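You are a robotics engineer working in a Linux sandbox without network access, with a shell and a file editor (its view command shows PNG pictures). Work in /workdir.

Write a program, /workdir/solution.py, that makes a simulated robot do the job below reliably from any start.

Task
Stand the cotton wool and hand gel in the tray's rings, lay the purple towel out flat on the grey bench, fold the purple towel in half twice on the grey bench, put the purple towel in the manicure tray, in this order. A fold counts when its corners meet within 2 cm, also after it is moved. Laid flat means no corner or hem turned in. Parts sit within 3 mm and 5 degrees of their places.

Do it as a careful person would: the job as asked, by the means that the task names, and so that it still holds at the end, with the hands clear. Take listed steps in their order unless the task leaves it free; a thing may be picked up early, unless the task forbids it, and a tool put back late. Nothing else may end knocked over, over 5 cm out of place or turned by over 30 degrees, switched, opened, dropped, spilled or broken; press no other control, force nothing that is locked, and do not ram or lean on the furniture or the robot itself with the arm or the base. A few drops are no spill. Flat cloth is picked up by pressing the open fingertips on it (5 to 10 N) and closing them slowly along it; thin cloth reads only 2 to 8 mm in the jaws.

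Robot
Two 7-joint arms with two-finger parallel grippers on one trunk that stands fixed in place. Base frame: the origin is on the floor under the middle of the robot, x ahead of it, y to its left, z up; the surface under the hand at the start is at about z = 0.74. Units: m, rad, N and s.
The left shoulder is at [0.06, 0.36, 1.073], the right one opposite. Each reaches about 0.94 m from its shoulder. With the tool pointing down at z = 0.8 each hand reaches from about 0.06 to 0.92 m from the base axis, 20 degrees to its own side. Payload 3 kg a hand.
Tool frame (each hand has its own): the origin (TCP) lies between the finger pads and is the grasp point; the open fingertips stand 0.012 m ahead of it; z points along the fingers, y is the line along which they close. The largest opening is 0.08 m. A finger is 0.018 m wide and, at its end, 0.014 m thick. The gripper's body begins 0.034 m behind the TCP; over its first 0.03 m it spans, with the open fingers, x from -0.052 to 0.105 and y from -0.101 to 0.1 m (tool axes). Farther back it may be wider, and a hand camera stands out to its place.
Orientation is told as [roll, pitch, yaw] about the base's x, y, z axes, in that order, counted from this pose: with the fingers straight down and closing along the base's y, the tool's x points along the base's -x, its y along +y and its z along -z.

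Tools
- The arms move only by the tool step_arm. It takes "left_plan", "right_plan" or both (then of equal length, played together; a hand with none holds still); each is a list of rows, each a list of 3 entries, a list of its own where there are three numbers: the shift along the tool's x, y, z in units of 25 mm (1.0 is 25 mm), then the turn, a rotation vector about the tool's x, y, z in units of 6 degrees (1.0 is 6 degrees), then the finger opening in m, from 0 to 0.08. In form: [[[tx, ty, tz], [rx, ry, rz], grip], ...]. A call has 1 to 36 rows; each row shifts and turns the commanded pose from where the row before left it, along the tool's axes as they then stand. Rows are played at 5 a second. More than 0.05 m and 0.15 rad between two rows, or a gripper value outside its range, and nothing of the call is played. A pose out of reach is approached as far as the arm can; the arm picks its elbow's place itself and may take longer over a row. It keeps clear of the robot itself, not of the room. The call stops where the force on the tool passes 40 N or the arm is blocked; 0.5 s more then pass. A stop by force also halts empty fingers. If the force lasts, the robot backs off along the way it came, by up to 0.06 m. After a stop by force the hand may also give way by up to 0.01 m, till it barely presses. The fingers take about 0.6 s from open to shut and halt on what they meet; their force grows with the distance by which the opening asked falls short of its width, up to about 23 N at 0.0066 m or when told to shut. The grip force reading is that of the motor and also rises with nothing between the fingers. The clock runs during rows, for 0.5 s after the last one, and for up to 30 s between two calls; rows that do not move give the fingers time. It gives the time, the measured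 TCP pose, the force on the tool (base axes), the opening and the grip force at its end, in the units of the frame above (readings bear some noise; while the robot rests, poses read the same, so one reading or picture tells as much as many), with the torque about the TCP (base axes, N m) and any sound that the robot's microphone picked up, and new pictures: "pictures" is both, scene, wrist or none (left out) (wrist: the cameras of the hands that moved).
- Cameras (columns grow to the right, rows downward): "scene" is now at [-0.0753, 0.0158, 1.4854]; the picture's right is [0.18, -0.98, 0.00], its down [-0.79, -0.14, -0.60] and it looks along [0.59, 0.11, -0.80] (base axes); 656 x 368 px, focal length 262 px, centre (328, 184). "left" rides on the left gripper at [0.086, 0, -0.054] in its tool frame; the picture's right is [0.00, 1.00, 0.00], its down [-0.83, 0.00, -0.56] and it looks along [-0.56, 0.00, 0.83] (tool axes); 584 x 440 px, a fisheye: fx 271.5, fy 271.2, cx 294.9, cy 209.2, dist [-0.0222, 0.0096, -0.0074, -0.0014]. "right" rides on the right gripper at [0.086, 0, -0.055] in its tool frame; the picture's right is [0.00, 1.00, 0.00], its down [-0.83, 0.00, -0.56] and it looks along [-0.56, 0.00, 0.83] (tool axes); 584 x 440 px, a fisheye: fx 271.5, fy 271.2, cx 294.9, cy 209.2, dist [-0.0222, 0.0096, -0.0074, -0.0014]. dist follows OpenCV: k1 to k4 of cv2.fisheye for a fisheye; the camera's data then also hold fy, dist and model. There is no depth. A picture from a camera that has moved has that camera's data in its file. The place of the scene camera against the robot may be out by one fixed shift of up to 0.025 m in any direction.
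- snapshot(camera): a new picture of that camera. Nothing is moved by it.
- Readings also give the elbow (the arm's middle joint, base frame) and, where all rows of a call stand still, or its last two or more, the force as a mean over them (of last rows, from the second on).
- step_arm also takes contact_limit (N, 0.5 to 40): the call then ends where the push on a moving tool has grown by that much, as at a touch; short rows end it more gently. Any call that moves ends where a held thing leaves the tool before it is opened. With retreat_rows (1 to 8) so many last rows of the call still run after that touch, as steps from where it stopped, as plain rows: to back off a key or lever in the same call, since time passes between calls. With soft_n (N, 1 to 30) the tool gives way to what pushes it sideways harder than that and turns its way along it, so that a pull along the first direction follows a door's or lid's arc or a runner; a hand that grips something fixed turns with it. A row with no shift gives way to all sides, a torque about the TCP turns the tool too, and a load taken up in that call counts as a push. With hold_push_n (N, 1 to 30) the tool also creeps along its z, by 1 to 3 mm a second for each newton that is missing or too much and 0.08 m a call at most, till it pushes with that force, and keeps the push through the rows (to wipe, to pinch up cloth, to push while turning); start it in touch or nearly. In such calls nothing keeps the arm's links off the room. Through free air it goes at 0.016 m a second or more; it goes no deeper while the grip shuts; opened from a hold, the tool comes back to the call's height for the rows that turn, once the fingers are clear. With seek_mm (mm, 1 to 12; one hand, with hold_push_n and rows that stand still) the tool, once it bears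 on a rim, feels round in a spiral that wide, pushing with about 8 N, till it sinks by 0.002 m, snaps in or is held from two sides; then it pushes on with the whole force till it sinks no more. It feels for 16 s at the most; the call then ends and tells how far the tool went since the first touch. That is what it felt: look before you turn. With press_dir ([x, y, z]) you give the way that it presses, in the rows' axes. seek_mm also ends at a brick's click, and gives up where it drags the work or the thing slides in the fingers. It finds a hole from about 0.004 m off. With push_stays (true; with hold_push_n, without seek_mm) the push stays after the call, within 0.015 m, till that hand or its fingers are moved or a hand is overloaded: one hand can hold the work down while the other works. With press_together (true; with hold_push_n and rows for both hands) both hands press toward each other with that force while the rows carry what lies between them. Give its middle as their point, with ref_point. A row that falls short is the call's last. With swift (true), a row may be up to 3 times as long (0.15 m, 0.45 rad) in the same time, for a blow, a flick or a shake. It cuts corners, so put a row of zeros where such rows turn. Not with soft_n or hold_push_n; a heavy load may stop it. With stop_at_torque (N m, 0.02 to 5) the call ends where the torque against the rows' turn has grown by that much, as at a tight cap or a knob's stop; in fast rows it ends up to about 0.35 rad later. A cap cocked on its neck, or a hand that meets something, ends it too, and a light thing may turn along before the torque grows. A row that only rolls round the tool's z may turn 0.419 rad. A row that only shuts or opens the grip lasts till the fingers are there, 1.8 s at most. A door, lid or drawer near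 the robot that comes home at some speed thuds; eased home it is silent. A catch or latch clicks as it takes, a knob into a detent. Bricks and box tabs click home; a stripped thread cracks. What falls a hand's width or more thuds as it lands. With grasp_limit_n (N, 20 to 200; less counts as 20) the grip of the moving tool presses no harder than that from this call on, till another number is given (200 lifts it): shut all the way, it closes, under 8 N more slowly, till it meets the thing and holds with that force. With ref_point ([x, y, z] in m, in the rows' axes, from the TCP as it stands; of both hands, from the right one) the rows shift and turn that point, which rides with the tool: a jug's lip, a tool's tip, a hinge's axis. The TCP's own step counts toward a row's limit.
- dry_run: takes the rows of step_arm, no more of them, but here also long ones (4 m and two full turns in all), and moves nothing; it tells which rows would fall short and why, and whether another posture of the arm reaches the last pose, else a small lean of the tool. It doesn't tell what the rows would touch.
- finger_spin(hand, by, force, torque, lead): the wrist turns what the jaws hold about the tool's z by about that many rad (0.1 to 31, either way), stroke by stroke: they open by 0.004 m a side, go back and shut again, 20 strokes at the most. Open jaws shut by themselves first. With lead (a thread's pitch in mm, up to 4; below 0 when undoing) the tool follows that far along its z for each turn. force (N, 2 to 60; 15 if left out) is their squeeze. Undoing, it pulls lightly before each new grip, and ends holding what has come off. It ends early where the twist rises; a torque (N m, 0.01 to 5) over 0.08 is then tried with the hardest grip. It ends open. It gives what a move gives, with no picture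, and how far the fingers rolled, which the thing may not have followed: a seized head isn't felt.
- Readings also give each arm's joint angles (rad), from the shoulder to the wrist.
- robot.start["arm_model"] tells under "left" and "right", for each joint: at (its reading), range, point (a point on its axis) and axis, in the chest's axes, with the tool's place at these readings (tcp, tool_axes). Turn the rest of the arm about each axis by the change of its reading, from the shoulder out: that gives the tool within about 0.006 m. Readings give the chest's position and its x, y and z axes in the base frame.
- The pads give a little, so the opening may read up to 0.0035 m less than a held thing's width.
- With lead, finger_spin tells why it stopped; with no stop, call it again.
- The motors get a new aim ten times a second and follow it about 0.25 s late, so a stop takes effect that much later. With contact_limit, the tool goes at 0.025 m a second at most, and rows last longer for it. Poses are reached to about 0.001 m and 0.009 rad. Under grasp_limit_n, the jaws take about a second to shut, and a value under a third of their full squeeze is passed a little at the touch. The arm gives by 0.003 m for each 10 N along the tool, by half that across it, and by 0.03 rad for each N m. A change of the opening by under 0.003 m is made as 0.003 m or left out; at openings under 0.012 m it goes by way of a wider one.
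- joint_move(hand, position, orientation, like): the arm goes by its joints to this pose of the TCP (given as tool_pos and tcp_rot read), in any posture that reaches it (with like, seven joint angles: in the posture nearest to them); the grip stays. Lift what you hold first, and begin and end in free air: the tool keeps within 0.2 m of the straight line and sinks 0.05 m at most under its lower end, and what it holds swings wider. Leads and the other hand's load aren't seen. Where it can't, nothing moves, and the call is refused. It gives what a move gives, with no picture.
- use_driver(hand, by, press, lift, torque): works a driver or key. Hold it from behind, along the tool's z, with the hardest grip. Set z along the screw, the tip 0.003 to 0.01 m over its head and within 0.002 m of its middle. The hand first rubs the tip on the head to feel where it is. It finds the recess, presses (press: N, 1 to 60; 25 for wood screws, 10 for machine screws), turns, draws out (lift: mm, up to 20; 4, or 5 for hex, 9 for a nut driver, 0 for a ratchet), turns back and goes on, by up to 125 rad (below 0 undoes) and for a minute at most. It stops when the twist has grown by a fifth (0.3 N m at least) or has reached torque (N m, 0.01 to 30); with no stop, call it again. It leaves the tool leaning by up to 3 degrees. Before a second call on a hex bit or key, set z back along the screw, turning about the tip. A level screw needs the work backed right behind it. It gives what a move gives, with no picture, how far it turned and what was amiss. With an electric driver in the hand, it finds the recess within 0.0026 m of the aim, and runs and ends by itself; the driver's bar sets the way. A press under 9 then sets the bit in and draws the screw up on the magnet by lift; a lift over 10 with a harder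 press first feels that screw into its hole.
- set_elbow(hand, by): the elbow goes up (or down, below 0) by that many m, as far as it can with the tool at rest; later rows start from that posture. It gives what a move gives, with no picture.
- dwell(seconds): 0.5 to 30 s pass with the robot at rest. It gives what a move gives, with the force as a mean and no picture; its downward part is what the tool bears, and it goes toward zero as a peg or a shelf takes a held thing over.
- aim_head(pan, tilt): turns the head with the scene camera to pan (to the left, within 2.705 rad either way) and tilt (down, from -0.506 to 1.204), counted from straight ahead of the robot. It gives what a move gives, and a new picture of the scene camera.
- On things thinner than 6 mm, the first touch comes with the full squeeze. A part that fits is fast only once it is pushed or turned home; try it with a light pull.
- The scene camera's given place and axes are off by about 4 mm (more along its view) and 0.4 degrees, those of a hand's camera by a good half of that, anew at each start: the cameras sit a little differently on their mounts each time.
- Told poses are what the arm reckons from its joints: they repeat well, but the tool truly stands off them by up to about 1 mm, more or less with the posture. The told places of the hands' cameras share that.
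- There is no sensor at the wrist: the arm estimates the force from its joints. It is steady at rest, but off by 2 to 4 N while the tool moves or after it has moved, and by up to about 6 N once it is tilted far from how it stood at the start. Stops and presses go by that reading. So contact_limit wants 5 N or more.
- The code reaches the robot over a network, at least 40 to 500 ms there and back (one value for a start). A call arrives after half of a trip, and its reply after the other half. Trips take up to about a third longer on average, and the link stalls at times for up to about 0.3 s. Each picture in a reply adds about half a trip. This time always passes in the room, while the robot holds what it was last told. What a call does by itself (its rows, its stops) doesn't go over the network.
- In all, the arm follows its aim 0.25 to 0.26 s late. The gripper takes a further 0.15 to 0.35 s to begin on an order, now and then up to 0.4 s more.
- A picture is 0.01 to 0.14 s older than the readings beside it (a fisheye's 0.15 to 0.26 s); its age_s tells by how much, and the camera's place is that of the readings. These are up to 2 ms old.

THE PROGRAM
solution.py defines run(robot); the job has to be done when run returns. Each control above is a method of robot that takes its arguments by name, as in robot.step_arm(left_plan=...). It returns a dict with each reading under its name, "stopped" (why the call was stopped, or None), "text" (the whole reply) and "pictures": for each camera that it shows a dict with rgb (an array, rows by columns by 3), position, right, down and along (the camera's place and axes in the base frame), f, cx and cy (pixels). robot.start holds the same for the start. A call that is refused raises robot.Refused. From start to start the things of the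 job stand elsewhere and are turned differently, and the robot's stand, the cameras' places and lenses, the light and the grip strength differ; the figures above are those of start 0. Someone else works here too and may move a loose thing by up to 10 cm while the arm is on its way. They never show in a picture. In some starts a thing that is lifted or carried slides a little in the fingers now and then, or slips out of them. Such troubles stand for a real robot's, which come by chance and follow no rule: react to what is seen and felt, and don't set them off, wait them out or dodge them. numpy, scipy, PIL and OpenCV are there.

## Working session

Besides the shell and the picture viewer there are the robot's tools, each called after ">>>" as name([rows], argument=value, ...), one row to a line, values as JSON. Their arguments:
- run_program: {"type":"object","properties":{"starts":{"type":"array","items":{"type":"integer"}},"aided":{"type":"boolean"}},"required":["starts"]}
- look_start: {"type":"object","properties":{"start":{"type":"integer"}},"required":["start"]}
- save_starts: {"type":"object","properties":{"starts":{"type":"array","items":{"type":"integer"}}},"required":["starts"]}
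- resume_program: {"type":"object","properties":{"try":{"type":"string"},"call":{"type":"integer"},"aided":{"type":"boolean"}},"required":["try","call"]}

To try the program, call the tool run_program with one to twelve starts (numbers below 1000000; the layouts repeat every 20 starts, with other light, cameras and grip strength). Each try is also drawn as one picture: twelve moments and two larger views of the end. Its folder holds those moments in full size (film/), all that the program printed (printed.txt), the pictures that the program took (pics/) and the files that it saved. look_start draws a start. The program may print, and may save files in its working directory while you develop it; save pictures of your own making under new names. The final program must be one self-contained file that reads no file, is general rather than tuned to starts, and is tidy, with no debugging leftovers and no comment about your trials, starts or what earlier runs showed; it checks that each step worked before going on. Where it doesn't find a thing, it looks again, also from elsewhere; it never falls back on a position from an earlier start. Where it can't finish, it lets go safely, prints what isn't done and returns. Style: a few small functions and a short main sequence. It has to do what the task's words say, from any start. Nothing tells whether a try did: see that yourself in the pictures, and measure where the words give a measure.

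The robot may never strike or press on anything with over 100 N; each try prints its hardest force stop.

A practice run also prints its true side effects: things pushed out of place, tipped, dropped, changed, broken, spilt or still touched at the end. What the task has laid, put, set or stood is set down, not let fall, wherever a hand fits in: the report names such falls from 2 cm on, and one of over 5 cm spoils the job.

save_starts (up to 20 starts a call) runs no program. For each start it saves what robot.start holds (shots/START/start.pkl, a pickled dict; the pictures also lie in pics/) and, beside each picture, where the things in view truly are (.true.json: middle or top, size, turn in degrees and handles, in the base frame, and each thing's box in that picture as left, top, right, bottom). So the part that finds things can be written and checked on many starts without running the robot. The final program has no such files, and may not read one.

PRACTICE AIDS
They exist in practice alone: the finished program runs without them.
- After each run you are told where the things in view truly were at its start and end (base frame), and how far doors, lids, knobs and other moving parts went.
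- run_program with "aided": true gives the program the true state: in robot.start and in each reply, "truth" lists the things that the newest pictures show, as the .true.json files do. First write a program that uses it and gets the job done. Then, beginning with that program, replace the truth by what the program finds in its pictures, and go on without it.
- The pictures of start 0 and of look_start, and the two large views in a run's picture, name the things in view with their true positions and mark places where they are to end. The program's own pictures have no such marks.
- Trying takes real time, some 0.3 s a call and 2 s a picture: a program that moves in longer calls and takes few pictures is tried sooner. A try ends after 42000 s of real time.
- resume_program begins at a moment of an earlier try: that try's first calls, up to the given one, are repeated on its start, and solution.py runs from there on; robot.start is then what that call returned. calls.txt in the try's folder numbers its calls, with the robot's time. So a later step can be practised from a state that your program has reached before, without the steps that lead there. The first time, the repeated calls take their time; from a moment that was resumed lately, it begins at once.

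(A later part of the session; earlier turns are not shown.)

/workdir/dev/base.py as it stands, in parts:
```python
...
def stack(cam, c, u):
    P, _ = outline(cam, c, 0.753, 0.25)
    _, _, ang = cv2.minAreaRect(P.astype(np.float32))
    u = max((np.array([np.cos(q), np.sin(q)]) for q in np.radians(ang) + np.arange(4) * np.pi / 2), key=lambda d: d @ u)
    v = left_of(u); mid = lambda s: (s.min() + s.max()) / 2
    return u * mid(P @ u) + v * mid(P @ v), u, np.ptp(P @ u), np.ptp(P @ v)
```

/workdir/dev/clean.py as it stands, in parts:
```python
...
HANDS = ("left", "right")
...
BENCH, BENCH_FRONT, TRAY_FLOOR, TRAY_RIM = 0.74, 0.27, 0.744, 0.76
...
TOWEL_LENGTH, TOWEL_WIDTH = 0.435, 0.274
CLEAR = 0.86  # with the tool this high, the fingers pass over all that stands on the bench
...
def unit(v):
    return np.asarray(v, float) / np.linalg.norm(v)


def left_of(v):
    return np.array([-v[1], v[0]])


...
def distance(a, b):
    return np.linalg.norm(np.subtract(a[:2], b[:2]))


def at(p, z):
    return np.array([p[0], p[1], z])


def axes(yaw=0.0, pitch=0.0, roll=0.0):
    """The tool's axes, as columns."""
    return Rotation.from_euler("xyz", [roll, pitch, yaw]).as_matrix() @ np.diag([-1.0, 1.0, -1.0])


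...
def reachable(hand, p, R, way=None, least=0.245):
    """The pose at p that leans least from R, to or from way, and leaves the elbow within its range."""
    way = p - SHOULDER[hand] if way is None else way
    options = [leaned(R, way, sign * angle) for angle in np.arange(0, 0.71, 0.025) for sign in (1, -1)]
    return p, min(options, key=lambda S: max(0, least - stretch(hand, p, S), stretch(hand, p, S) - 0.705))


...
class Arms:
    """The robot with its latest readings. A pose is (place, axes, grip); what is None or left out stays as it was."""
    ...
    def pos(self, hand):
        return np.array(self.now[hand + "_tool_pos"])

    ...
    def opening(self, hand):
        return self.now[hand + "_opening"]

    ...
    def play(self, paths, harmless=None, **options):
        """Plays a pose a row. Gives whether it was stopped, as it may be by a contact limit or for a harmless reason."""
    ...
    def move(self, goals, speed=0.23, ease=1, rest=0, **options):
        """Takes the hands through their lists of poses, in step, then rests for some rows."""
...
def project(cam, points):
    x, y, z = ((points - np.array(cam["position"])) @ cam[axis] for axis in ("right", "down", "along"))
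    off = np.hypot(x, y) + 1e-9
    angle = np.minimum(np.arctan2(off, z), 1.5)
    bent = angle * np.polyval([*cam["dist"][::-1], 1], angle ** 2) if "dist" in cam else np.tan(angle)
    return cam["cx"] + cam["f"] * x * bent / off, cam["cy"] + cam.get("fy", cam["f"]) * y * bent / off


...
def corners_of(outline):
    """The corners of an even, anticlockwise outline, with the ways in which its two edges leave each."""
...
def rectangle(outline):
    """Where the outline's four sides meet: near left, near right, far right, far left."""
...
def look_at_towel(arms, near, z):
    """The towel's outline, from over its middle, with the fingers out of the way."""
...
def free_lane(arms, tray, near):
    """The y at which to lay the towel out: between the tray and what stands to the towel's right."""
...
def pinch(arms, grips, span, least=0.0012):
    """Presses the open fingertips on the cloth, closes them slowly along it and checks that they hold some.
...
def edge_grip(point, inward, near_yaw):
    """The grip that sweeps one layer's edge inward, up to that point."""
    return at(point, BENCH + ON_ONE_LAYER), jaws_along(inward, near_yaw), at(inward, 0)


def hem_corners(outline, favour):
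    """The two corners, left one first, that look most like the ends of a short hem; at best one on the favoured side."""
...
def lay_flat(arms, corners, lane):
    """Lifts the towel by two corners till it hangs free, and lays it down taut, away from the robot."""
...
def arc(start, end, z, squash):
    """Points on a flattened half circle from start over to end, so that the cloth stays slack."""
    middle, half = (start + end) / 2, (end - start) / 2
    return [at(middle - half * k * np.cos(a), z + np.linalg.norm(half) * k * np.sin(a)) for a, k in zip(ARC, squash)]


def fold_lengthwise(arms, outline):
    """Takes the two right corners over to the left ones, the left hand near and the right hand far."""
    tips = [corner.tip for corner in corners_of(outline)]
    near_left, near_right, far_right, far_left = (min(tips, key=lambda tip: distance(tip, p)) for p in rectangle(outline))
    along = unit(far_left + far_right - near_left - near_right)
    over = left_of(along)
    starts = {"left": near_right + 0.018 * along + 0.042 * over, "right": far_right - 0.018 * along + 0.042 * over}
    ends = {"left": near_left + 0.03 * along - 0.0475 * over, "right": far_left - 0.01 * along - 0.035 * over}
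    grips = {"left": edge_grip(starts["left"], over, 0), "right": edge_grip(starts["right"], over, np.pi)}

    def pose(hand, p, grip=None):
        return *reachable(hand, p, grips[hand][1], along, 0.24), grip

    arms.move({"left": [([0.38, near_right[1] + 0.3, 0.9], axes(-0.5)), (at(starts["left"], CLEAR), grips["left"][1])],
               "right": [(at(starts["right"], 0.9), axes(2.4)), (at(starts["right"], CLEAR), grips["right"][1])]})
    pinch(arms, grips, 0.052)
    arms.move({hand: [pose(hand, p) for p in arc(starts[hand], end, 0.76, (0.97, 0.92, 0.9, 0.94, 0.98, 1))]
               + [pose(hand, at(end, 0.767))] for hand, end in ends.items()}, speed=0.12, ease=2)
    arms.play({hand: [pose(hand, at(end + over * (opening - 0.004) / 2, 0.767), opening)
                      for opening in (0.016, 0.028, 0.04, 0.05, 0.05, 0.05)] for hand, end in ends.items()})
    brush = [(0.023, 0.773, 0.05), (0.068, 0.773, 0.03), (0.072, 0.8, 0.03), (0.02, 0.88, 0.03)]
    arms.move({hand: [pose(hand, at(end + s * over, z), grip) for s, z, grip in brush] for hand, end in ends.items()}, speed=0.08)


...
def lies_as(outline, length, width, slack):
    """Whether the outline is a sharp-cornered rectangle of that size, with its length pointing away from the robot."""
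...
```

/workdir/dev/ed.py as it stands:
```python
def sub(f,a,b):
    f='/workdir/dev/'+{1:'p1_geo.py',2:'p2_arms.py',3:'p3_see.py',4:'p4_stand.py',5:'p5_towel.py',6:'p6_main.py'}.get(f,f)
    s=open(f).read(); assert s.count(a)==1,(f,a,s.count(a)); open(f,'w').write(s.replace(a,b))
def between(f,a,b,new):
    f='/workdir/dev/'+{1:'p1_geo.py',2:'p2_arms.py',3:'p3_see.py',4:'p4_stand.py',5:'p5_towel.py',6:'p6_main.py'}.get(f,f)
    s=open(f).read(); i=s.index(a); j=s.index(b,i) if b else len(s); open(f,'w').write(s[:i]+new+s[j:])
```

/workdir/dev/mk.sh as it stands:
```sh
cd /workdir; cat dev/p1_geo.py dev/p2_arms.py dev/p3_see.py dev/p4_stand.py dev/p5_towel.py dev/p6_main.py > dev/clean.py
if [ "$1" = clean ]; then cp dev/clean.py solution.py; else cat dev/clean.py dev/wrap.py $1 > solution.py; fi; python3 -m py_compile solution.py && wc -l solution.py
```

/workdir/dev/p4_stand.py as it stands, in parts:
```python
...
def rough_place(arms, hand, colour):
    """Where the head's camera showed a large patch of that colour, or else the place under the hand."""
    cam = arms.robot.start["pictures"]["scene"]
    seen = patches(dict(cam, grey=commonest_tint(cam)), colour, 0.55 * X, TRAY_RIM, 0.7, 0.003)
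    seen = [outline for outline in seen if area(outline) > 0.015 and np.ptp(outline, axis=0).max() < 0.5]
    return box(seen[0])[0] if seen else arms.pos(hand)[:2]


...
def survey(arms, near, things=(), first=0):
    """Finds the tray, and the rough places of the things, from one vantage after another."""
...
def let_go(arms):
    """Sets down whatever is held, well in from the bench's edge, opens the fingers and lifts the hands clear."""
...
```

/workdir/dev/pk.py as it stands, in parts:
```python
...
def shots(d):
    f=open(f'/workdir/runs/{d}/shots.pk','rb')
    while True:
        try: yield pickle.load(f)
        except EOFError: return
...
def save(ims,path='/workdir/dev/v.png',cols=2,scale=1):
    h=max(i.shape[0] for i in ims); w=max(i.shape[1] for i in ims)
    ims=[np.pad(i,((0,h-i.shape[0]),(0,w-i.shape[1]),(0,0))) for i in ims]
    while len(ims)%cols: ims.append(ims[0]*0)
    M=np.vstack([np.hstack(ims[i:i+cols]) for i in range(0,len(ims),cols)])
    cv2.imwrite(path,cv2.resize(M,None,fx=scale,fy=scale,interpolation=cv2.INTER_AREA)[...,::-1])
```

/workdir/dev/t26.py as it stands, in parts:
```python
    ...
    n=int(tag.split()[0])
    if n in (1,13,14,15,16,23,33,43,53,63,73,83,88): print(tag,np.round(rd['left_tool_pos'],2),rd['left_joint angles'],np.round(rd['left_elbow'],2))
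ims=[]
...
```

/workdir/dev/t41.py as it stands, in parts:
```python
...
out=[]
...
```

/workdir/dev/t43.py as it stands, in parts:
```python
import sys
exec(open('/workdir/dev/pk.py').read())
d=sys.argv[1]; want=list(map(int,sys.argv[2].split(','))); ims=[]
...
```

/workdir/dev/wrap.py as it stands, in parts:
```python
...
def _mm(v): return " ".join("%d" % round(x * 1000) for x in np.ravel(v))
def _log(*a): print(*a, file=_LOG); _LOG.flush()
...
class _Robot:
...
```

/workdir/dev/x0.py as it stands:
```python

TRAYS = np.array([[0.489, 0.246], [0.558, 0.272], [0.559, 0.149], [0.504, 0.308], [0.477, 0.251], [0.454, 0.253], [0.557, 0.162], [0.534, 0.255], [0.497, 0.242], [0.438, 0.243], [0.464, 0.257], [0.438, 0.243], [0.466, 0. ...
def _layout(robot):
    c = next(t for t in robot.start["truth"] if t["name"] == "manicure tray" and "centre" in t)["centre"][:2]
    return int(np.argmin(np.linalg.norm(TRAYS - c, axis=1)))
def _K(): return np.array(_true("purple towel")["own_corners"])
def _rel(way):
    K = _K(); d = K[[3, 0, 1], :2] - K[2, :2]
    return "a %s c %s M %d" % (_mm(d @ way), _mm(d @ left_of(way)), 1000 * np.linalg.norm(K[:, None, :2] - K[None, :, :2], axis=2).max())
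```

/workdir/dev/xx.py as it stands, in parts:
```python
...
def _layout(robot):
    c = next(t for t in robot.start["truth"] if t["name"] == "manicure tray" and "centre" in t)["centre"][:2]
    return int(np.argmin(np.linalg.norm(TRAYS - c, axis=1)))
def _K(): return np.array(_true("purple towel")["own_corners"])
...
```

View /workdir/dev/v.png

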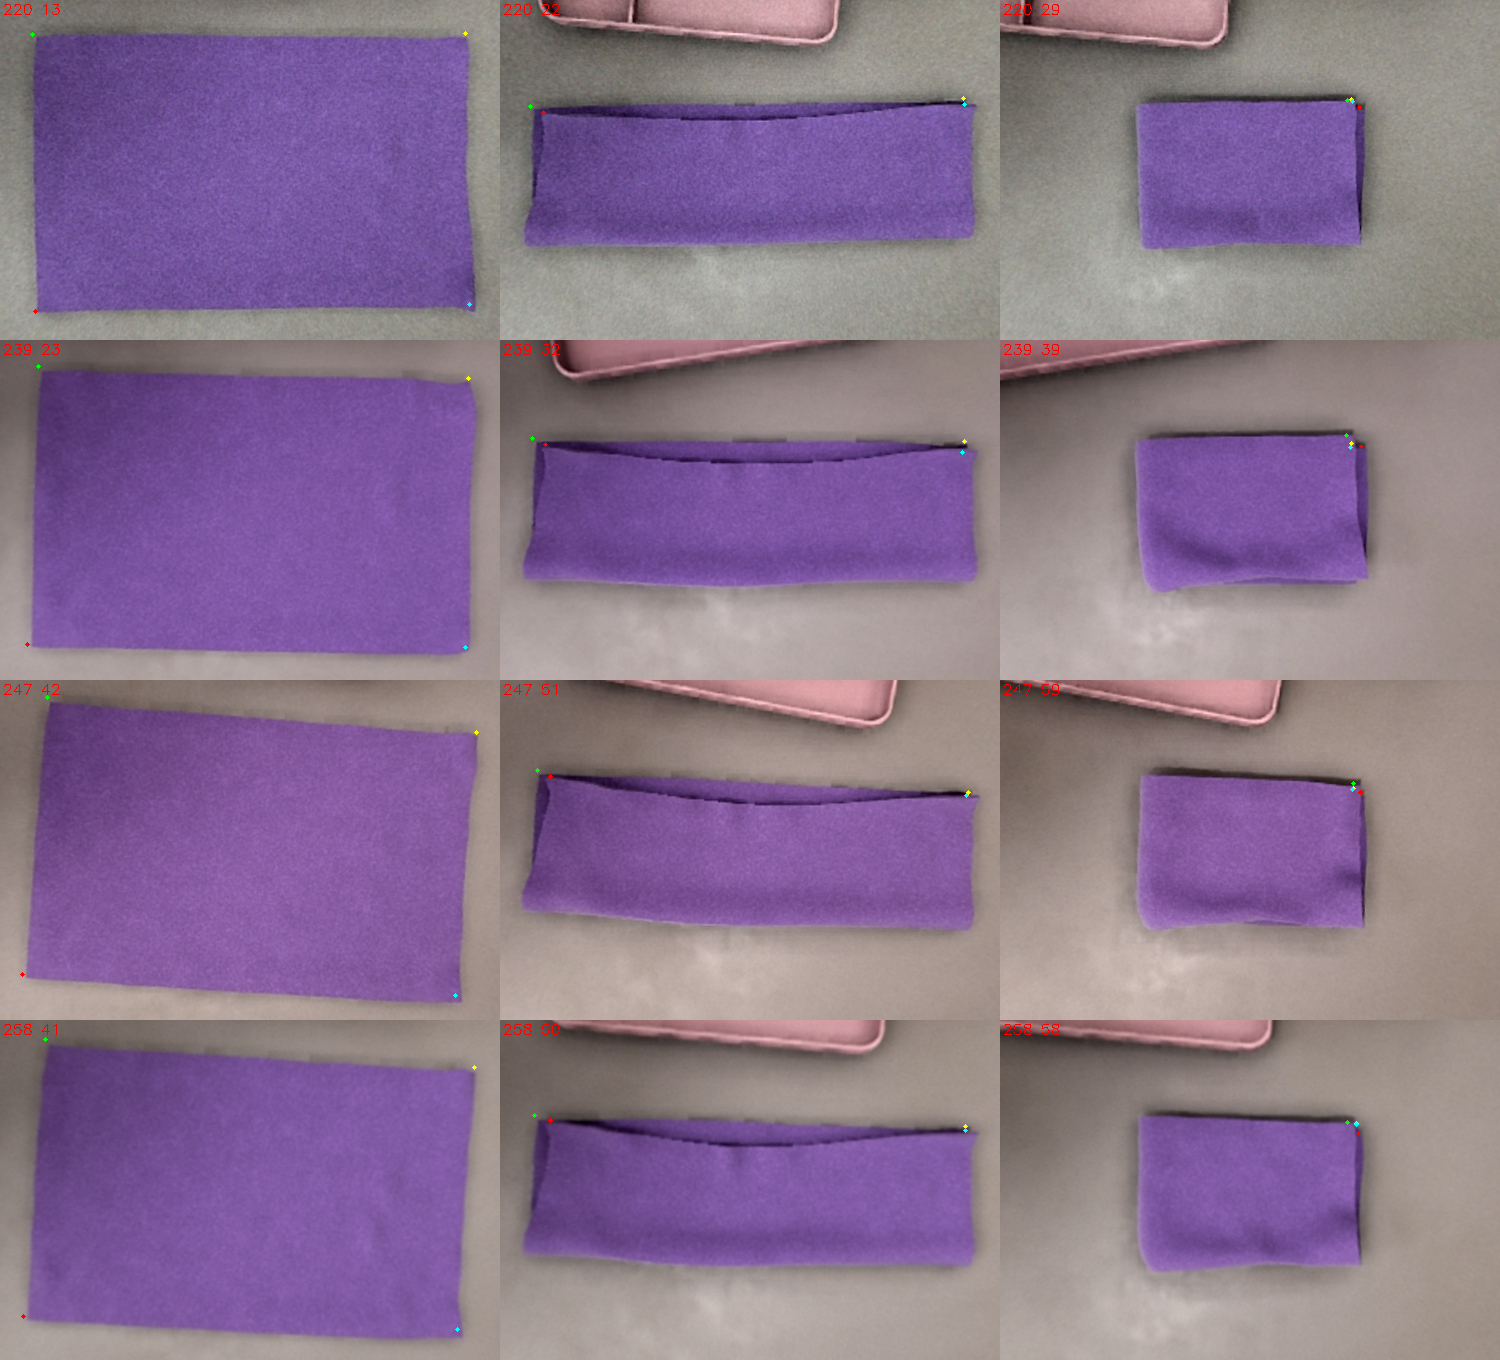

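```bash
cd /workdir && cat > /tmp/e.py <<'E'
exec(open('/workdir/dev/ed.py').read())
sub(5,'near_left + 0.03 * along - 0.0475 * over','near_left + 0.03 * along - 0.046 * over')
E
python3 /tmp/e.py; cat > dev/x5.py <<'E'
def stand_things(arms): return survey(arms, rough_place(arms, "left", "pink"))[0]
def trial1(arms, outline, pull, last):
    tips = [corner.tip for corner in corners_of(outline)]
    near_left, near_right, far_right, far_left = (min(tips, key=lambda tip: distance(tip, p)) for p in rectangle(outline))
    along = unit(far_left + far_right - near_left - near_right)
    over = left_of(along)
    starts = {"left": near_right + 0.018 * along + 0.042 * over, "right": far_right - 0.018 * along + 0.042 * over}
    ends = {"left": near_left + 0.03 * along - 0.046 * over, "right": far_left - 0.01 * along - 0.035 * over}
    grips = {"left": edge_grip(starts["left"], over, 0), "right": edge_grip(starts["right"], over, np.pi)}
    K0 = _K(); idx = {"left": np.argmin(np.linalg.norm(K0[:, :2] - near_right, axis=1)), "right": np.argmin(np.linalg.norm(K0[:, :2] - far_right, axis=1))}
    def rel(base=None):
        K = _K(); out = []
        for h in HANDS:
            d = K[idx[h]] - (arms.pos(h) if base is None else at(base[h], BENCH)); out.append(_mm([d[:2] @ along, d[:2] @ over, d[2]]))
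        return "[" + " / ".join(out) + "]"
    def pose(hand, p, grip=None): return *reachable(hand, p, grips[hand][1], along, 0.24), grip
    note = [rel(starts)]
    arms.move({"left": [([0.38, near_right[1] + 0.3, 0.9], axes(-0.5)), (at(starts["left"], CLEAR), grips["left"][1])],
               "right": [(at(starts["right"], 0.9), axes(2.4)), (at(starts["right"], CLEAR), grips["right"][1])]})
    pinch(arms, grips, 0.052)
    note += [_mm([arms.opening(h) * 10 for h in HANDS]), rel()]
    W = {h: [p + at(along, 0) * s * pull / 2 * w for p, w in zip(arc(starts[h], ends[h], 0.76, (0.97, 0.92, 0.9, 0.94, 0.98, 1)), (0, .3, .7, 1, 1, 1))] + [at(ends[h], .767)] for h, s in zip(HANDS, (-1, 1))}
    arms.move({h: [pose(h, p) for p in W[h]] for h in HANDS}, speed=0.12, ease=2, pictures="both")
    note += [_mm([arms.opening(h) * 10 for h in HANDS]), rel()]
    if last:
        arms.play({hand: [pose(hand, at(end + over * (opening - 0.004) / 2, 0.767), opening) for opening in (0.016, 0.028, 0.04, 0.05, 0.05, 0.05)] for hand, end in ends.items()})
        note.append(rel(ends))
        brush = [(0.023, 0.773, 0.05), (0.068, 0.773, 0.03), (0.072, 0.8, 0.03), (0.02, 0.88, 0.03)]
        arms.move({hand: [pose(hand, at(end + s * over, z), grip) for s, z, grip in brush] for hand, end in ends.items()}, speed=0.08)
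        note.append(rel(ends))
    _log("TRIAL", _S["n"], "pull %d" % round(pull * 1000), "idx", *idx.values(), *note)
    if not last:
        arms.move({h: [pose(h, p) for p in W[h][-2::-1] + [at(starts[h] - 0.012 * over, .764)]] for h in HANDS}, speed=0.14, ease=2)
        arms.move({h: [pose(h, at(starts[h] - 0.03 * over, .764), .04), pose(h, at(starts[h] - 0.07 * over, .766), .04), pose(h, at(starts[h] - 0.07 * over, .88), .04)] for h in HANDS}, speed=0.08)
def run(robot):
    try:
        arms = Arms(_Robot(robot)); tray = stand_things(arms); near = rough_place(arms, "right", "purple"); lane = free_lane(arms, tray, near); lay = _layout(robot)
        done, fresh = 0, False
        for attempt in range(15):
            try:
                outline = look_at_towel(arms, near, BENCH + 0.004)
                if fresh and lies_as(outline, TOWEL_LENGTH, TOWEL_WIDTH, 0.013):
                    fresh = False; done += 1
                    trial1(arms, outline, (0.0, 0.008, -0.008)[(done + lay) % 3], done == 5)
                    if done == 5: look_at_towel(arms, near + .07 * Y, BENCH + .007); break
                else:
                    lay_flat(arms, hem_corners(outline, X if attempt else -X), lane); near = np.array([0.54, lane]); fresh = True
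            except Setback: let_go(arms); fresh = False
    except Exception: _log(_tb.format_exc())
E
cat dev/x0.py dev/x5.py > dev/xx.py && sh dev/mk.sh dev/xx.py
```

```text
978 solution.py
```

>>> run_program(starts=[266,267,278,279,280,284,285,290,294], aided=true)

```text
start 266: the program ran to its end; ended at 217 s after 72 calls; force stops 0; side effects: none; picture: runs/032_start266/film.png
truly, at the start (base frame, m): manicure tray middle [0.557, 0.162, 0.75], turned -89.0 degrees; cotton wool jar middle [0.534, 0.401, 0.774], turned -88.0 degrees; hand gel bottle middle [0.409, 0.373, 0.784], turned -86.0 degrees; purple towel middle [0.527, -0.268, 0.761], its own corners [[0.584, -0.23, 0.743], [0.516, -0.168, 0.743], [0.412, -0.191, 0.761], [0.474, -0.444, 0.753]], 33% lying open; grey bench top [0.647, -0.41, 0.74], turned 90.0 degrees; manicure tray top [0.557, 0.119, 0.744], turned 91.0 degrees; black powder jar middle [0.546, -0.49, 0.761], turned -90.0 degrees; yellow powder jar middle [0.611, -0.49, 0.761], turned -90.0 degrees; green lacquer bottle middle [0.676, -0.49, 0.774], turned -90.0 degrees; red lacquer bottle middle [0.741, -0.49, 0.774], turned -90.0 degrees; purple powder jar middle [0.546, -0.555, 0.761], turned -90.0 degrees; beige powder jar middle [0.611, -0.555, 0.761], turned -90.0 degrees
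truly, at the end (base frame, m): manicure tray middle [0.557, 0.162, 0.75], turned -89.0 degrees; cotton wool jar middle [0.534, 0.401, 0.774], turned -88.0 degrees; hand gel bottle middle [0.409, 0.373, 0.784], turned -86.0 degrees; purple towel middle [0.529, -0.214, 0.743], its own corners [[0.302, -0.33, 0.75], [0.327, -0.058, 0.744], [0.759, -0.104, 0.743], [0.728, -0.376, 0.743]], 100% lying open; grey bench top [0.647, -0.41, 0.74], turned 90.0 degrees; manicure tray top [0.557, 0.119, 0.744], turned 91.0 degrees; red lacquer bottle middle [0.741, -0.49, 0.774], turned -90.0 degrees; green lacquer bottle middle [0.676, -0.49, 0.774], turned -90.0 degrees; yellow powder jar middle [0.611, -0.49, 0.761], turned -90.0 degrees; blue lacquer bottle middle [0.741, -0.555, 0.774], turned -90.0 degrees; orange lacquer bottle middle [0.676, -0.555, 0.774], turned -90.0 degrees; black powder jar middle [0.546, -0.49, 0.761], turned -90.0 degrees; beige powder jar middle [0.611, -0.555, 0.761], turned -90.0 degrees; stepped side middle [0.639, -0.619, 0.801], turned -90.0 degrees; purple powder jar middle [0.546, -0.555, 0.761], turned -90.0 degrees; slotted block middle [0.639, -0.645, 0.748], turned -90.0 degrees

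start 267: the program ran to its end; ended at 264 s after 93 calls; force stops 0; side effects: none; picture: runs/032_start267/film.png
truly, at the start (base frame, m): manicure tray middle [0.534, 0.255, 0.75], turned -101.0 degrees; cotton wool jar middle [0.536, 0.497, 0.774], turned -87.0 degrees; hand gel bottle middle [0.429, 0.493, 0.784], turned -103.0 degrees; purple towel middle [0.536, -0.093, 0.761], its own corners [[0.589, -0.059, 0.743], [0.521, 0.012, 0.743], [0.431, -0.01, 0.744], [0.477, -0.269, 0.753]], 36% lying open; grey bench top [0.647, -0.31, 0.74], turned 90.0 degrees; manicure tray top [0.526, 0.212, 0.744], turned 79.0 degrees; yellow powder jar middle [0.611, -0.39, 0.761], turned -90.0 degrees; green lacquer bottle middle [0.676, -0.39, 0.774], turned -90.0 degrees; black powder jar middle [0.546, -0.39, 0.761], turned -90.0 degrees; red lacquer bottle middle [0.741, -0.39, 0.774], turned -90.0 degrees; beige powder jar middle [0.611, -0.455, 0.761], turned -90.0 degrees; orange lacquer bottle middle [0.676, -0.455, 0.774], turned -90.0 degrees; purple powder jar middle [0.546, -0.455, 0.761], turned -90.0 degrees; blue lacquer bottle middle [0.741, -0.455, 0.774], turned -90.0 degrees; stepped side middle [0.639, -0.519, 0.801], turned -90.0 degrees
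truly, at the end (base frame, m): manicure tray middle [0.534, 0.255, 0.75], turned -101.0 degrees; cotton wool jar middle [0.536, 0.497, 0.774], turned -87.0 degrees; hand gel bottle middle [0.429, 0.493, 0.784], turned -103.0 degrees; purple towel middle [0.531, -0.033, 0.746], its own corners [[0.328, 0.044, 0.753], [0.315, 0.038, 0.746], [0.748, 0.022, 0.743], [0.749, 0.02, 0.762]], 52% lying open; grey bench top [0.647, -0.31, 0.74], turned 90.0 degrees; manicure tray top [0.526, 0.212, 0.744], turned 79.0 degrees

start 278: the program ran to its end; ended at 290 s after 102 calls; force stops 0; side effects: none; picture: runs/032_start278/film.png
truly, at the start (base frame, m): manicure tray middle [0.509, 0.267, 0.75], turned -95.0 degrees; cotton wool jar middle [0.51, 0.498, 0.774], turned -68.0 degrees; hand gel bottle middle [0.417, 0.498, 0.784], turned -95.0 degrees; purple towel middle [0.515, -0.134, 0.761], its own corners [[0.563, -0.097, 0.743], [0.503, -0.029, 0.743], [0.405, -0.058, 0.745], [0.472, -0.313, 0.753]], 34% lying open; grey bench top [0.647, -0.31, 0.74], turned 90.0 degrees; manicure tray top [0.505, 0.224, 0.744], turned 85.0 degrees; green lacquer bottle middle [0.676, -0.39, 0.774], turned -90.0 degrees; yellow powder jar middle [0.611, -0.39, 0.761], turned -90.0 degrees; black powder jar middle [0.546, -0.39, 0.761], turned -90.0 degrees; red lacquer bottle middle [0.741, -0.39, 0.774], turned -90.0 degrees; orange lacquer bottle middle [0.676, -0.455, 0.774], turned -90.0 degrees; beige powder jar middle [0.611, -0.455, 0.761], turned -90.0 degrees; purple powder jar middle [0.546, -0.455, 0.761], turned -90.0 degrees; blue lacquer bottle middle [0.741, -0.455, 0.774], turned -90.0 degrees; stepped side middle [0.639, -0.519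, 0.801], turned -90.0 degrees
truly, at the end (base frame, m): manicure tray middle [0.509, 0.267, 0.75], turned -95.0 degrees; cotton wool jar middle [0.51, 0.498, 0.774], turned -68.0 degrees; hand gel bottle middle [0.417, 0.498, 0.784], turned -95.0 degrees; purple towel middle [0.532, -0.027, 0.747], its own corners [[0.328, 0.044, 0.757], [0.314, 0.038, 0.743], [0.75, 0.033, 0.743], [0.747, 0.031, 0.763]], 51% lying open; grey bench top [0.647, -0.31, 0.74], turned 90.0 degrees; manicure tray top [0.505, 0.224, 0.744], turned 85.0 degrees

start 279: the program ran to its end; ended at 297 s after 93 calls; force stops 0; side effects: none; picture: runs/032_start279/film.png
truly, at the start (base frame, m): manicure tray middle [0.481, 0.247, 0.75], turned -81.0 degrees; cotton wool jar middle [0.516, 0.472, 0.774], turned -99.0 degrees; hand gel bottle middle [0.404, 0.452, 0.784], turned -84.0 degrees; purple towel middle [0.507, -0.15, 0.762], its own corners [[0.567, -0.121, 0.743], [0.514, -0.049, 0.743], [0.406, -0.062, 0.745], [0.43, -0.32, 0.752]], 35% lying open; grey bench top [0.647, -0.31, 0.74], turned 90.0 degrees; manicure tray top [0.487, 0.204, 0.744], turned 99.0 degrees; yellow powder jar middle [0.611, -0.39, 0.761], turned -90.0 degrees; green lacquer bottle middle [0.676, -0.39, 0.774], turned -90.0 degrees; black powder jar middle [0.546, -0.39, 0.761], turned -90.0 degrees; red lacquer bottle middle [0.741, -0.39, 0.774], turned -90.0 degrees; beige powder jar middle [0.611, -0.455, 0.761], turned -90.0 degrees; orange lacquer bottle middle [0.676, -0.455, 0.774], turned -90.0 degrees; purple powder jar middle [0.546, -0.455, 0.761], turned -90.0 degrees; blue lacquer bottle middle [0.741, -0.455, 0.774], turned -90.0 degrees; stepped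 side middle [0.639, -0.519, 0.801], turned -90.0 degrees; slotted block middle [0.639, -0.545, 0.748], turned -90.0 degrees
truly, at the end (base frame, m): manicure tray middle [0.481, 0.247, 0.75], turned -81.0 degrees; cotton wool jar middle [0.516, 0.472, 0.774], turned -99.0 degrees; hand gel bottle middle [0.404, 0.452, 0.784], turned -84.0 degrees; purple towel middle [0.534, -0.031, 0.746], its own corners [[0.335, 0.057, 0.755], [0.32, 0.05, 0.744], [0.753, 0.022, 0.743], [0.754, 0.017, 0.762]], 52% lying open; grey bench top [0.647, -0.31, 0.74], turned 90.0 degrees; manicure tray top [0.487, 0.204, 0.744], turned 99.0 degrees

start 280: the program ran to its end; ended at 288 s after 93 calls; force stops 0; side effects: none; picture: runs/032_start280/film.png
truly, at the start (base frame, m): manicure tray middle [0.489, 0.246, 0.75], turned -5.0 degrees; cotton wool jar middle [0.528, 0.494, 0.774], turned -118.0 degrees; hand gel bottle middle [0.43, 0.487, 0.784], turned -101.0 degrees; purple towel middle [0.497, -0.038, 0.761], its own corners [[0.565, -0.018, 0.743], [0.523, 0.059, 0.743], [0.428, 0.068, 0.744], [0.375, -0.159, 0.754]], 31% lying open; grey bench top [0.647, -0.31, 0.74], turned 90.0 degrees; manicure tray top [0.532, 0.242, 0.744], turned 175.0 degrees; green lacquer bottle middle [0.676, -0.39, 0.774], turned -90.0 degrees; yellow powder jar middle [0.611, -0.39, 0.761], turned -90.0 degrees; red lacquer bottle middle [0.741, -0.39, 0.774], turned -90.0 degrees; black powder jar middle [0.546, -0.39, 0.761], turned -90.0 degrees; orange lacquer bottle middle [0.676, -0.455, 0.774], turned -90.0 degrees; beige powder jar middle [0.611, -0.455, 0.761], turned -90.0 degrees; blue lacquer bottle middle [0.741, -0.455, 0.774], turned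 -90.0 degrees; purple powder jar middle [0.546, -0.455, 0.761], turned -90.0 degrees
truly, at the end (base frame, m): manicure tray middle [0.489, 0.246, 0.75], turned -5.0 degrees; cotton wool jar middle [0.528, 0.494, 0.774], turned -118.0 degrees; hand gel bottle middle [0.43, 0.487, 0.784], turned -101.0 degrees; purple towel middle [0.535, -0.048, 0.747], its own corners [[0.334, 0.023, 0.754], [0.317, 0.019, 0.744], [0.751, 0.022, 0.743], [0.747, 0.016, 0.762]], 52% lying open; grey bench top [0.647, -0.31, 0.74], turned 90.0 degrees; manicure tray top [0.532, 0.242, 0.744], turned 175.0 degrees

start 284: the program ran to its end; ended at 294 s after 93 calls; force stops 0; side effects: none; picture: runs/032_start284/film.png
truly, at the start (base frame, m): manicure tray middle [0.477, 0.251, 0.75], turned -93.0 degrees; cotton wool jar middle [0.539, 0.506, 0.774], turned -76.0 degrees; hand gel bottle middle [0.425, 0.469, 0.784], turned -102.0 degrees; purple towel middle [0.506, -0.052, 0.761], its own corners [[0.56, -0.017, 0.743], [0.492, 0.046, 0.743], [0.395, 0.027, 0.748], [0.457, -0.232, 0.75]], 33% lying open; grey bench top [0.647, -0.31, 0.74], turned 90.0 degrees; manicure tray top [0.475, 0.208, 0.744], turned 87.0 degrees; green lacquer bottle middle [0.676, -0.39, 0.774], turned -90.0 degrees; yellow powder jar middle [0.611, -0.39, 0.761], turned -90.0 degrees; red lacquer bottle middle [0.741, -0.39, 0.774], turned -90.0 degrees; black powder jar middle [0.546, -0.39, 0.761], turned -90.0 degrees; orange lacquer bottle middle [0.676, -0.455, 0.774], turned -90.0 degrees; beige powder jar middle [0.611, -0.455, 0.761], turned -90.0 degrees; blue lacquer bottle middle [0.741, -0.455, 0.774], turned -90.0 degrees; purple powder jar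 middle [0.546, -0.455, 0.761], turned -90.0 degrees; stepped side middle [0.639, -0.519, 0.801], turned -90.0 degrees; slotted block middle [0.639, -0.545, 0.748], turned -90.0 degrees
truly, at the end (base frame, m): manicure tray middle [0.477, 0.251, 0.75], turned -93.0 degrees; cotton wool jar middle [0.539, 0.506, 0.774], turned -76.0 degrees; hand gel bottle middle [0.425, 0.469, 0.784], turned -102.0 degrees; purple towel middle [0.534, -0.025, 0.746], its own corners [[0.331, 0.05, 0.757], [0.315, 0.04, 0.743], [0.75, 0.033, 0.744], [0.754, 0.029, 0.76]], 51% lying open; grey bench top [0.647, -0.31, 0.74], turned 90.0 degrees; manicure tray top [0.475, 0.208, 0.744], turned 87.0 degrees

start 285: the program ran to its end; ended at 261 s after 93 calls; force stops 0; side effects: none; picture: runs/032_start285/film.png
truly, at the start (base frame, m): manicure tray middle [0.454, 0.253, 0.75], turned -174.0 degrees; cotton wool jar middle [0.509, 0.51, 0.774], turned -90.0 degrees; hand gel bottle middle [0.419, 0.483, 0.784], turned -100.0 degrees; purple towel middle [0.456, -0.128, 0.76], its own corners [[0.514, -0.091, 0.743], [0.459, -0.02, 0.743], [0.356, -0.043, 0.744], [0.396, -0.303, 0.752]], 34% lying open; grey bench top [0.647, -0.31, 0.74], turned 90.0 degrees; manicure tray top [0.41, 0.248, 0.744], turned 6.0 degrees; black powder jar middle [0.546, -0.39, 0.761], turned -90.0 degrees; yellow powder jar middle [0.611, -0.39, 0.761], turned -90.0 degrees; green lacquer bottle middle [0.676, -0.39, 0.774], turned -90.0 degrees; purple powder jar middle [0.546, -0.455, 0.761], turned -90.0 degrees; beige powder jar middle [0.611, -0.455, 0.761], turned -90.0 degrees; red lacquer bottle middle [0.741, -0.39, 0.774], turned -90.0 degrees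; orange lacquer bottle middle [0.676, -0.455, 0.774], turned -90.0 degrees
truly, at the end (base frame, m): manicure tray middle [0.454, 0.253, 0.75], turned -174.0 degrees; cotton wool jar middle [0.509, 0.51, 0.774], turned -90.0 degrees; hand gel bottle middle [0.419, 0.483, 0.784], turned -100.0 degrees; purple towel middle [0.534, -0.042, 0.746], its own corners [[0.328, 0.031, 0.751], [0.319, 0.025, 0.744], [0.751, 0.016, 0.744], [0.753, 0.011, 0.762]], 51% lying open; grey bench top [0.647, -0.31, 0.74], turned 90.0 degrees; manicure tray top [0.41, 0.248, 0.744], turned 6.0 degrees

start 290: the program ran to its end; ended at 303 s after 93 calls; force stops 0; side effects: none; picture: runs/032_start290/film.png
truly, at the start (base frame, m): manicure tray middle [0.464, 0.257, 0.75], turned -99.0 degrees; cotton wool jar middle [0.504, 0.5, 0.774], turned -93.0 degrees; hand gel bottle middle [0.411, 0.483, 0.784], turned -97.0 degrees; purple towel middle [0.486, -0.085, 0.761], its own corners [[0.553, -0.063, 0.743], [0.502, 0.017, 0.743], [0.419, 0.034, 0.758], [0.378, -0.227, 0.752]], 33% lying open; grey bench top [0.647, -0.31, 0.74], turned 90.0 degrees; manicure tray top [0.457, 0.214, 0.744], turned 81.0 degrees; green lacquer bottle middle [0.676, -0.39, 0.774], turned -90.0 degrees; yellow powder jar middle [0.611, -0.39, 0.761], turned -90.0 degrees; red lacquer bottle middle [0.741, -0.39, 0.774], turned -90.0 degrees; black powder jar middle [0.546, -0.39, 0.761], turned -90.0 degrees; orange lacquer bottle middle [0.676, -0.455, 0.774], turned -90.0 degrees; beige powder jar middle [0.611, -0.455, 0.761], turned -90.0 degrees; blue lacquer bottle middle [0.741, -0.455, 0.774], turned -90.0 degrees
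truly, at the end (base frame, m): manicure tray middle [0.464, 0.257, 0.75], turned -99.0 degrees; cotton wool jar middle [0.504, 0.5, 0.774], turned -93.0 degrees; hand gel bottle middle [0.411, 0.483, 0.784], turned -97.0 degrees; purple towel middle [0.534, -0.027, 0.746], its own corners [[0.331, 0.047, 0.751], [0.314, 0.037, 0.744], [0.747, 0.033, 0.743], [0.754, 0.027, 0.762]], 51% lying open; grey bench top [0.647, -0.31, 0.74], turned 90.0 degrees; manicure tray top [0.457, 0.214, 0.744], turned 81.0 degrees

start 294: the program ran to its end; ended at 276 s after 94 calls; force stops 0; side effects: none; picture: runs/032_start294/film.png
truly, at the start (base frame, m): manicure tray middle [0.492, 0.364, 0.75], turned -87.0 degrees; cotton wool jar middle [0.521, 0.597, 0.774], turned -116.0 degrees; hand gel bottle middle [0.422, 0.596, 0.784], turned -74.0 degrees; purple towel middle [0.518, 0.023, 0.762], its own corners [[0.58, 0.05, 0.743], [0.525, 0.125, 0.743], [0.426, 0.116, 0.744], [0.433, -0.142, 0.753]], 35% lying open; grey bench top [0.647, -0.21, 0.74], turned 90.0 degrees; manicure tray top [0.494, 0.321, 0.744], turned 93.0 degrees; green lacquer bottle middle [0.676, -0.29, 0.774], turned -90.0 degrees; yellow powder jar middle [0.611, -0.29, 0.761], turned -90.0 degrees; red lacquer bottle middle [0.741, -0.29, 0.774], turned -90.0 degrees; black powder jar middle [0.546, -0.29, 0.761], turned -90.0 degrees; orange lacquer bottle middle [0.676, -0.355, 0.774], turned -90.0 degrees; beige powder jar middle [0.611, -0.355, 0.761], turned -90.0 degrees; blue lacquer bottle middle [0.741, -0.355, 0.774], turned -90.0 degrees
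truly, at the end (base frame, m): manicure tray middle [0.492, 0.364, 0.75], turned -87.0 degrees; cotton wool jar middle [0.521, 0.597, 0.774], turned -116.0 degrees; hand gel bottle middle [0.422, 0.596, 0.784], turned -74.0 degrees; purple towel middle [0.533, 0.077, 0.746], its own corners [[0.334, 0.167, 0.752], [0.318, 0.156, 0.744], [0.748, 0.13, 0.745], [0.759, 0.124, 0.758]], 52% lying open; grey bench top [0.647, -0.21, 0.74], turned 90.0 degrees; manicure tray top [0.494, 0.321, 0.744], turned 93.0 degrees; silver glitter pot middle [0.551, -0.565, 0.753], turned -90.0 degrees; purple powder jar middle [0.546, -0.355, 0.761], turned -90.0 degrees; stepped side middle [0.639, -0.471, 0.801], turned -90.0 degrees; stepped side middle [0.639, -0.419, 0.801], turned -90.0 degrees; beige powder jar middle [0.611, -0.355, 0.761], turned -90.0 degrees; slotted block middle [0.639, -0.445, 0.748], turned -90.0 degrees; gold glitter pot middle [0.551, -0.635, 0.753], turned -90.0 degrees; black powder jar middle [0.546, -0.29, 0.761], turned -90.0 degrees; orange lacquer bottle middle [0.676, -0.355, 0.774], turned -90.0 degrees; yellow powder jar middle [0.611, -0.29, 0.761], turned -90.0 degrees
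```

```bash
cd /workdir; for d in runs/032_*; do grep -h TRIAL $d/log.txt | sed "s/TRIAL/${d: -3}/"; done | sort -s -k4,4n | cut -c1-220; grep -h "SETBACK\|Error\|lies_as False" runs/032_*/log.txt | cut -c1-150
```

```text
267 18 pull -8 idx 0 3 [-19 -39 3 / 18 -39 6] 44 41 [-17 -1 -11 / 17 0 -11] 44 41 [-17 -2 -11 / 17 -1 -10]
267 72 pull -8 idx 0 3 [-18 -40 3 / 18 -39 3] 41 41 [-17 -1 -13 / 18 -1 -9] 41 41 [-17 -1 -13 / 18 -1 -8]
278 45 pull -8 idx 0 3 [-19 -38 3 / 15 -36 3] 43 43 [-18 0 -13 / 13 -2 -13] 43 43 [-18 -2 -12 / 13 -2 -13]
278 101 pull -8 idx 0 3 [-17 -39 3 / 18 -40 3] 43 43 [-16 -1 -13 / 15 -1 -13] 43 43 [-16 -1 -12 / 16 -2 -12] [-19 42 17 / 13 33 24] [-19 42 17 / 13 34 23]
279 18 pull -8 idx 0 3 [-20 -40 5 / 16 -45 3] 45 48 [-17 -1 -10 / 5 -2 -9] 45 45 [-18 -2 -10 / 4 -2 -8]
279 72 pull -8 idx 0 3 [-20 -39 3 / 14 -41 5] 48 90 [-18 -2 -12 / 11 -4 -14] 48 48 [-18 -2 -12 / 11 -1 -14]
280 36 pull -8 idx 0 3 [-18 -41 3 / 15 -43 6] 47 43 [-18 -1 -13 / 13 -1 -14] 47 43 [-17 -1 -13 / 14 -1 -13]
280 92 pull -8 idx 0 3 [-19 -41 3 / 17 -41 6] 50 50 [-18 -1 -13 / 14 -1 -14] 47 47 [-18 -1 -13 / 13 -1 -14] [-15 41 14 / 8 42 23] [-15 41 14 / 8 44 22]
284 18 pull -8 idx 0 3 [-19 -42 3 / 15 -35 13] 74 48 [-16 -3 -13 / 14 -1 -10] 48 48 [-16 -2 -13 / 14 -1 -10]
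284 72 pull -8 idx 0 3 [-19 -43 3 / 15 -38 7] 53 48 [-18 -3 -13 / 12 -2 -13] 50 48 [-18 -3 -12 / 12 -1 -13]
285 54 pull -8 idx 0 3 [-21 -42 3 / 14 -40 8] 47 45 [-20 -1 -14 / 12 -2 -12] 45 45 [-20 -1 -13 / 12 -2 -12]
290 18 pull -8 idx 0 3 [-20 -42 5 / 14 -39 13] 50 47 [-19 -2 -10 / 15 0 -13] 48 46 [-19 -1 -10 / 16 -1 -13]
290 72 pull -8 idx 0 3 [-19 -42 3 / 12 -39 3] 48 53 [-17 -1 -13 / 10 -1 -13] 47 52 [-17 -1 -14 / 10 0 -12]
294 55 pull -8 idx 0 3 [-21 -41 3 / 16 -42 7] 44 44 [-19 -2 -12 / 14 0 -12] 44 44 [-18 -3 -12 / 16 0 -9]
267 36 pull 0 idx 0 3 [-18 -41 3 / 19 -37 3] 46 46 [-18 -2 -13 / 17 -1 -12] 46 46 [-17 -1 -13 / 17 -1 -11]
267 92 pull 0 idx 0 3 [-18 -41 3 / 17 -39 6] 41 41 [-16 -1 -13 / 14 -1 -13] 41 41 [-16 0 -13 / 14 -1 -12] [-22 44 18 / 12 34 23] [-21 46 13 / 12 35 22]
278 63 pull 0 idx 0 3 [-19 -38 3 / 13 -39 5] 43 43 [-18 -1 -13 / 10 -2 -13] 43 43 [-18 -1 -12 / 11 -1 -12]
279 36 pull 0 idx 0 3 [-20 -38 3 / 14 -40 6] 48 45 [-19 -2 -12 / 10 -2 -13] 51 45 [-19 -2 -12 / 10 -2 -14]
279 92 pull 0 idx 0 3 [-19 -39 3 / 15 -40 5] 45 51 [-17 -2 -13 / 13 -1 -13] 45 48 [-17 -1 -12 / 12 -2 -13] [-5 38 50 / 13 32 23] [-16 68 15 / 13 34 22]
280 54 pull 0 idx 0 3 [-18 -41 3 / 17 -40 8] 47 59 [-18 -1 -13 / 13 -2 -12] 47 47 [-17 -1 -12 / 14 -1 -11]
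284 36 pull 0 idx 0 3 [-19 -42 3 / 15 -38 7] 50 48 [-18 -3 -12 / 12 -1 -12] 48 48 [-18 -2 -12 / 13 0 -12]
284 92 pull 0 idx 0 3 [-19 -44 3 / 14 -39 8] 53 50 [-17 -2 -13 / 12 -1 -13] 50 50 [-17 -3 -12 / 12 -1 -12] [-24 43 17 / 11 33 20] [-24 43 17 / 11 33 20]
285 18 pull 0 idx 0 3 [-23 -40 5 / 14 -38 6] 47 50 [-22 -2 -9 / 11 -2 -13] 47 47 [-21 -3 -9 / 11 -1 -13]
285 72 pull 0 idx 0 3 [-22 -41 3 / 14 -40 6] 50 45 [-20 -2 -14 / 13 -2 -12] 50 45 [-19 -2 -13 / 13 -1 -13]
290 36 pull 0 idx 0 3 [-20 -43 3 / 16 -41 6] 48 47 [-18 -1 -13 / 14 -1 -13] 48 47 [-20 -2 -13 / 14 -1 -13]
290 92 pull 0 idx 0 3 [-19 -41 3 / 16 -38 5] 48 47 [-18 -1 -13 / 13 -1 -13] 48 47 [-18 -1 -13 / 13 -1 -14] [-22 44 13 / 12 35 23] [-22 44 11 / 12 37 22]
294 19 pull 0 idx 0 3 [-21 -41 5 / 14 -39 10] 44 44 [-19 -2 -11 / 14 0 -13] 44 44 [-19 -3 -11 / 17 -1 -9]
294 73 pull 0 idx 0 3 [-20 -42 3 / 15 -39 7] 46 44 [-19 -2 -13 / 11 0 -13] 46 44 [-19 -2 -13 / 14 -1 -10]
266 18 pull 8 idx 0 3 [-20 -40 4 / 13 -41 8] 40 43 [-15 1 -7 / 11 -1 -13] 40 43 [-14 0 -7 / 12 -1 -13]
267 54 pull 8 idx 0 3 [-18 -40 3 / 17 -40 4] 41 44 [-17 -1 -13 / 14 -1 -12] 41 44 [-16 -1 -13 / 15 -1 -12]
278 27 pull 8 idx 0 3 [-18 -39 3 / 14 -34 11] 46 46 [-16 0 -13 / 16 -2 -10] 46 46 [-15 -1 -12 / 16 -1 -11]
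278 81 pull 8 idx 0 3 [-18 -39 3 / 16 -37 6] 43 46 [-16 -1 -13 / 13 -2 -12] 43 46 [-17 -1 -13 / 13 -2 -12]
279 54 pull 8 idx 0 3 [-20 -40 3 / 15 -40 6] 48 83 [-19 -1 -13 / 11 -4 -13] 48 45 [-19 -1 -12 / 12 -1 -13]
280 18 pull 8 idx 0 3 [-18 -40 5 / 15 -44 6] 47 62 [-16 -2 -9 / 12 -2 -13] 47 47 [-16 -1 -10 / 12 -1 -13]
280 72 pull 8 idx 0 3 [-18 -41 3 / 15 -40 8] 47 47 [-17 -1 -13 / 11 -2 -14] 47 43 [-18 -1 -12 / 12 -1 -13]
284 54 pull 8 idx 0 3 [-18 -42 3 / 15 -38 8] 48 48 [-17 -2 -13 / 12 -1 -12] 48 48 [-17 -2 -12 / 12 -1 -12]
285 36 pull 8 idx 0 3 [-23 -40 3 / 11 -40 8] 53 50 [-20 -2 -13 / 9 -2 -13] 50 45 [-21 -2 -13 / 9 -1 -13]
285 92 pull 8 idx 0 3 [-21 -42 3 / 12 -40 9] 80 50 [-21 -4 -13 / 10 -2 -13] 47 45 [-20 -2 -13 / 9 -2 -13] [-26 44 12 / 11 33 22] [-26 44 11 / 11 34 22]
290 54 pull 8 idx 0 3 [-20 -42 3 / 19 -39 3] 53 44 [-17 -1 -13 / 12 -1 -4] 52 42 [-17 -1 -13 / 13 -1 -3]
294 37 pull 8 idx 0 3 [-20 -43 3 / 16 -39 8] 46 74 [-18 -2 -13 / 13 -1 -12] 44 44 [-18 -2 -13 / 16 0 -10]
294 93 pull 8 idx 0 3 [-20 -43 3 / 15 -42 8] 44 44 [-18 -3 -13 / 14 0 -12] 44 44 [-17 -2 -13 / 17 0 -8] [-2 40 51 / 16 30 20] [-16 70 12 / 17 32 18]
  22 pinch SETBACK a pose is out of reach
  22 lay_flat SETBACK a pose is out of reach
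  26 pinch SETBACK a pose is out of reach
  26 lay_flat SETBACK a pose is out of reach
  30 pinch SETBACK a pose is out of reach
  30 lay_flat SETBACK a pose is out of reach
  34 pinch SETBACK a pose is out of reach
  34 lay_flat SETBACK a pose is out of reach
  38 pinch SETBACK a pose is out of reach
  38 lay_flat SETBACK a pose is out of reach
  42 pinch SETBACK a pose is out of reach
  42 lay_flat SETBACK a pose is out of reach
  46 pinch SETBACK a pose is out of reach
  46 lay_flat SETBACK a pose is out of reach
  50 pinch SETBACK a pose is out of reach
  50 lay_flat SETBACK a pose is out of reach
  54 pinch SETBACK a pose is out of reach
  54 lay_flat SETBACK a pose is out of reach
  58 pinch SETBACK a pose is out of reach
  58 lay_flat SETBACK a pose is out of reach
  62 pinch SETBACK a pose is out of reach
  62 lay_flat SETBACK a pose is out of reach
  66 pinch SETBACK a pose is out of reach
  66 lay_flat SETBACK a pose is out of reach
  70 pinch SETBACK a pose is out of reach
  70 lay_flat SETBACK a pose is out of reach
12 35s lies_as False size 411 284 deg -0 blunt 1 6 1 2 err -29 -2, -38 -5, -3 -7, -2 -2
```

```bash
cd /workdir && cat > dev/t46.py <<'E'
exec(open('/workdir/dev/pk.py').read())
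import sys
ims=[]
for a in sys.argv[1:]:
  d,ks=a.split(':'); ks=list(map(int,ks.split(',')))
  for tag,pics,T,rd in shots(d):
    if int(tag.split()[0]) in ks:
        cam=pics['scene']; c=(np.array(rd['left_tool_pos'])+rd['right_tool_pos'])/2
        g=np.stack(np.mgrid[0.08:-0.15:-0.001,-0.25:0.25:0.001],-1)[...,::-1]+c[:2]
        im=cv2.remap(cam['rgb'],*np.float32(project(cam,np.insert(g,2,0.746,-1))),cv2.INTER_CUBIC)
        im=np.uint8(np.clip(im*1.6,0,255)); cv2.putText(im,d[-3:]+' '+tag.split()[0],(2,14),0,.5,(255,0,0))
        w=np.uint8(np.clip(pics['left']['rgb'][20:250,100:480]*1.6,0,255)); ims.append(np.hstack([im,w]))
save(ims,cols=2,scale=.85)
E
python3 dev/t46.py 032_start267:18,36,54,72 032_start278:45,63,27,81
```

```text
(no output)
```

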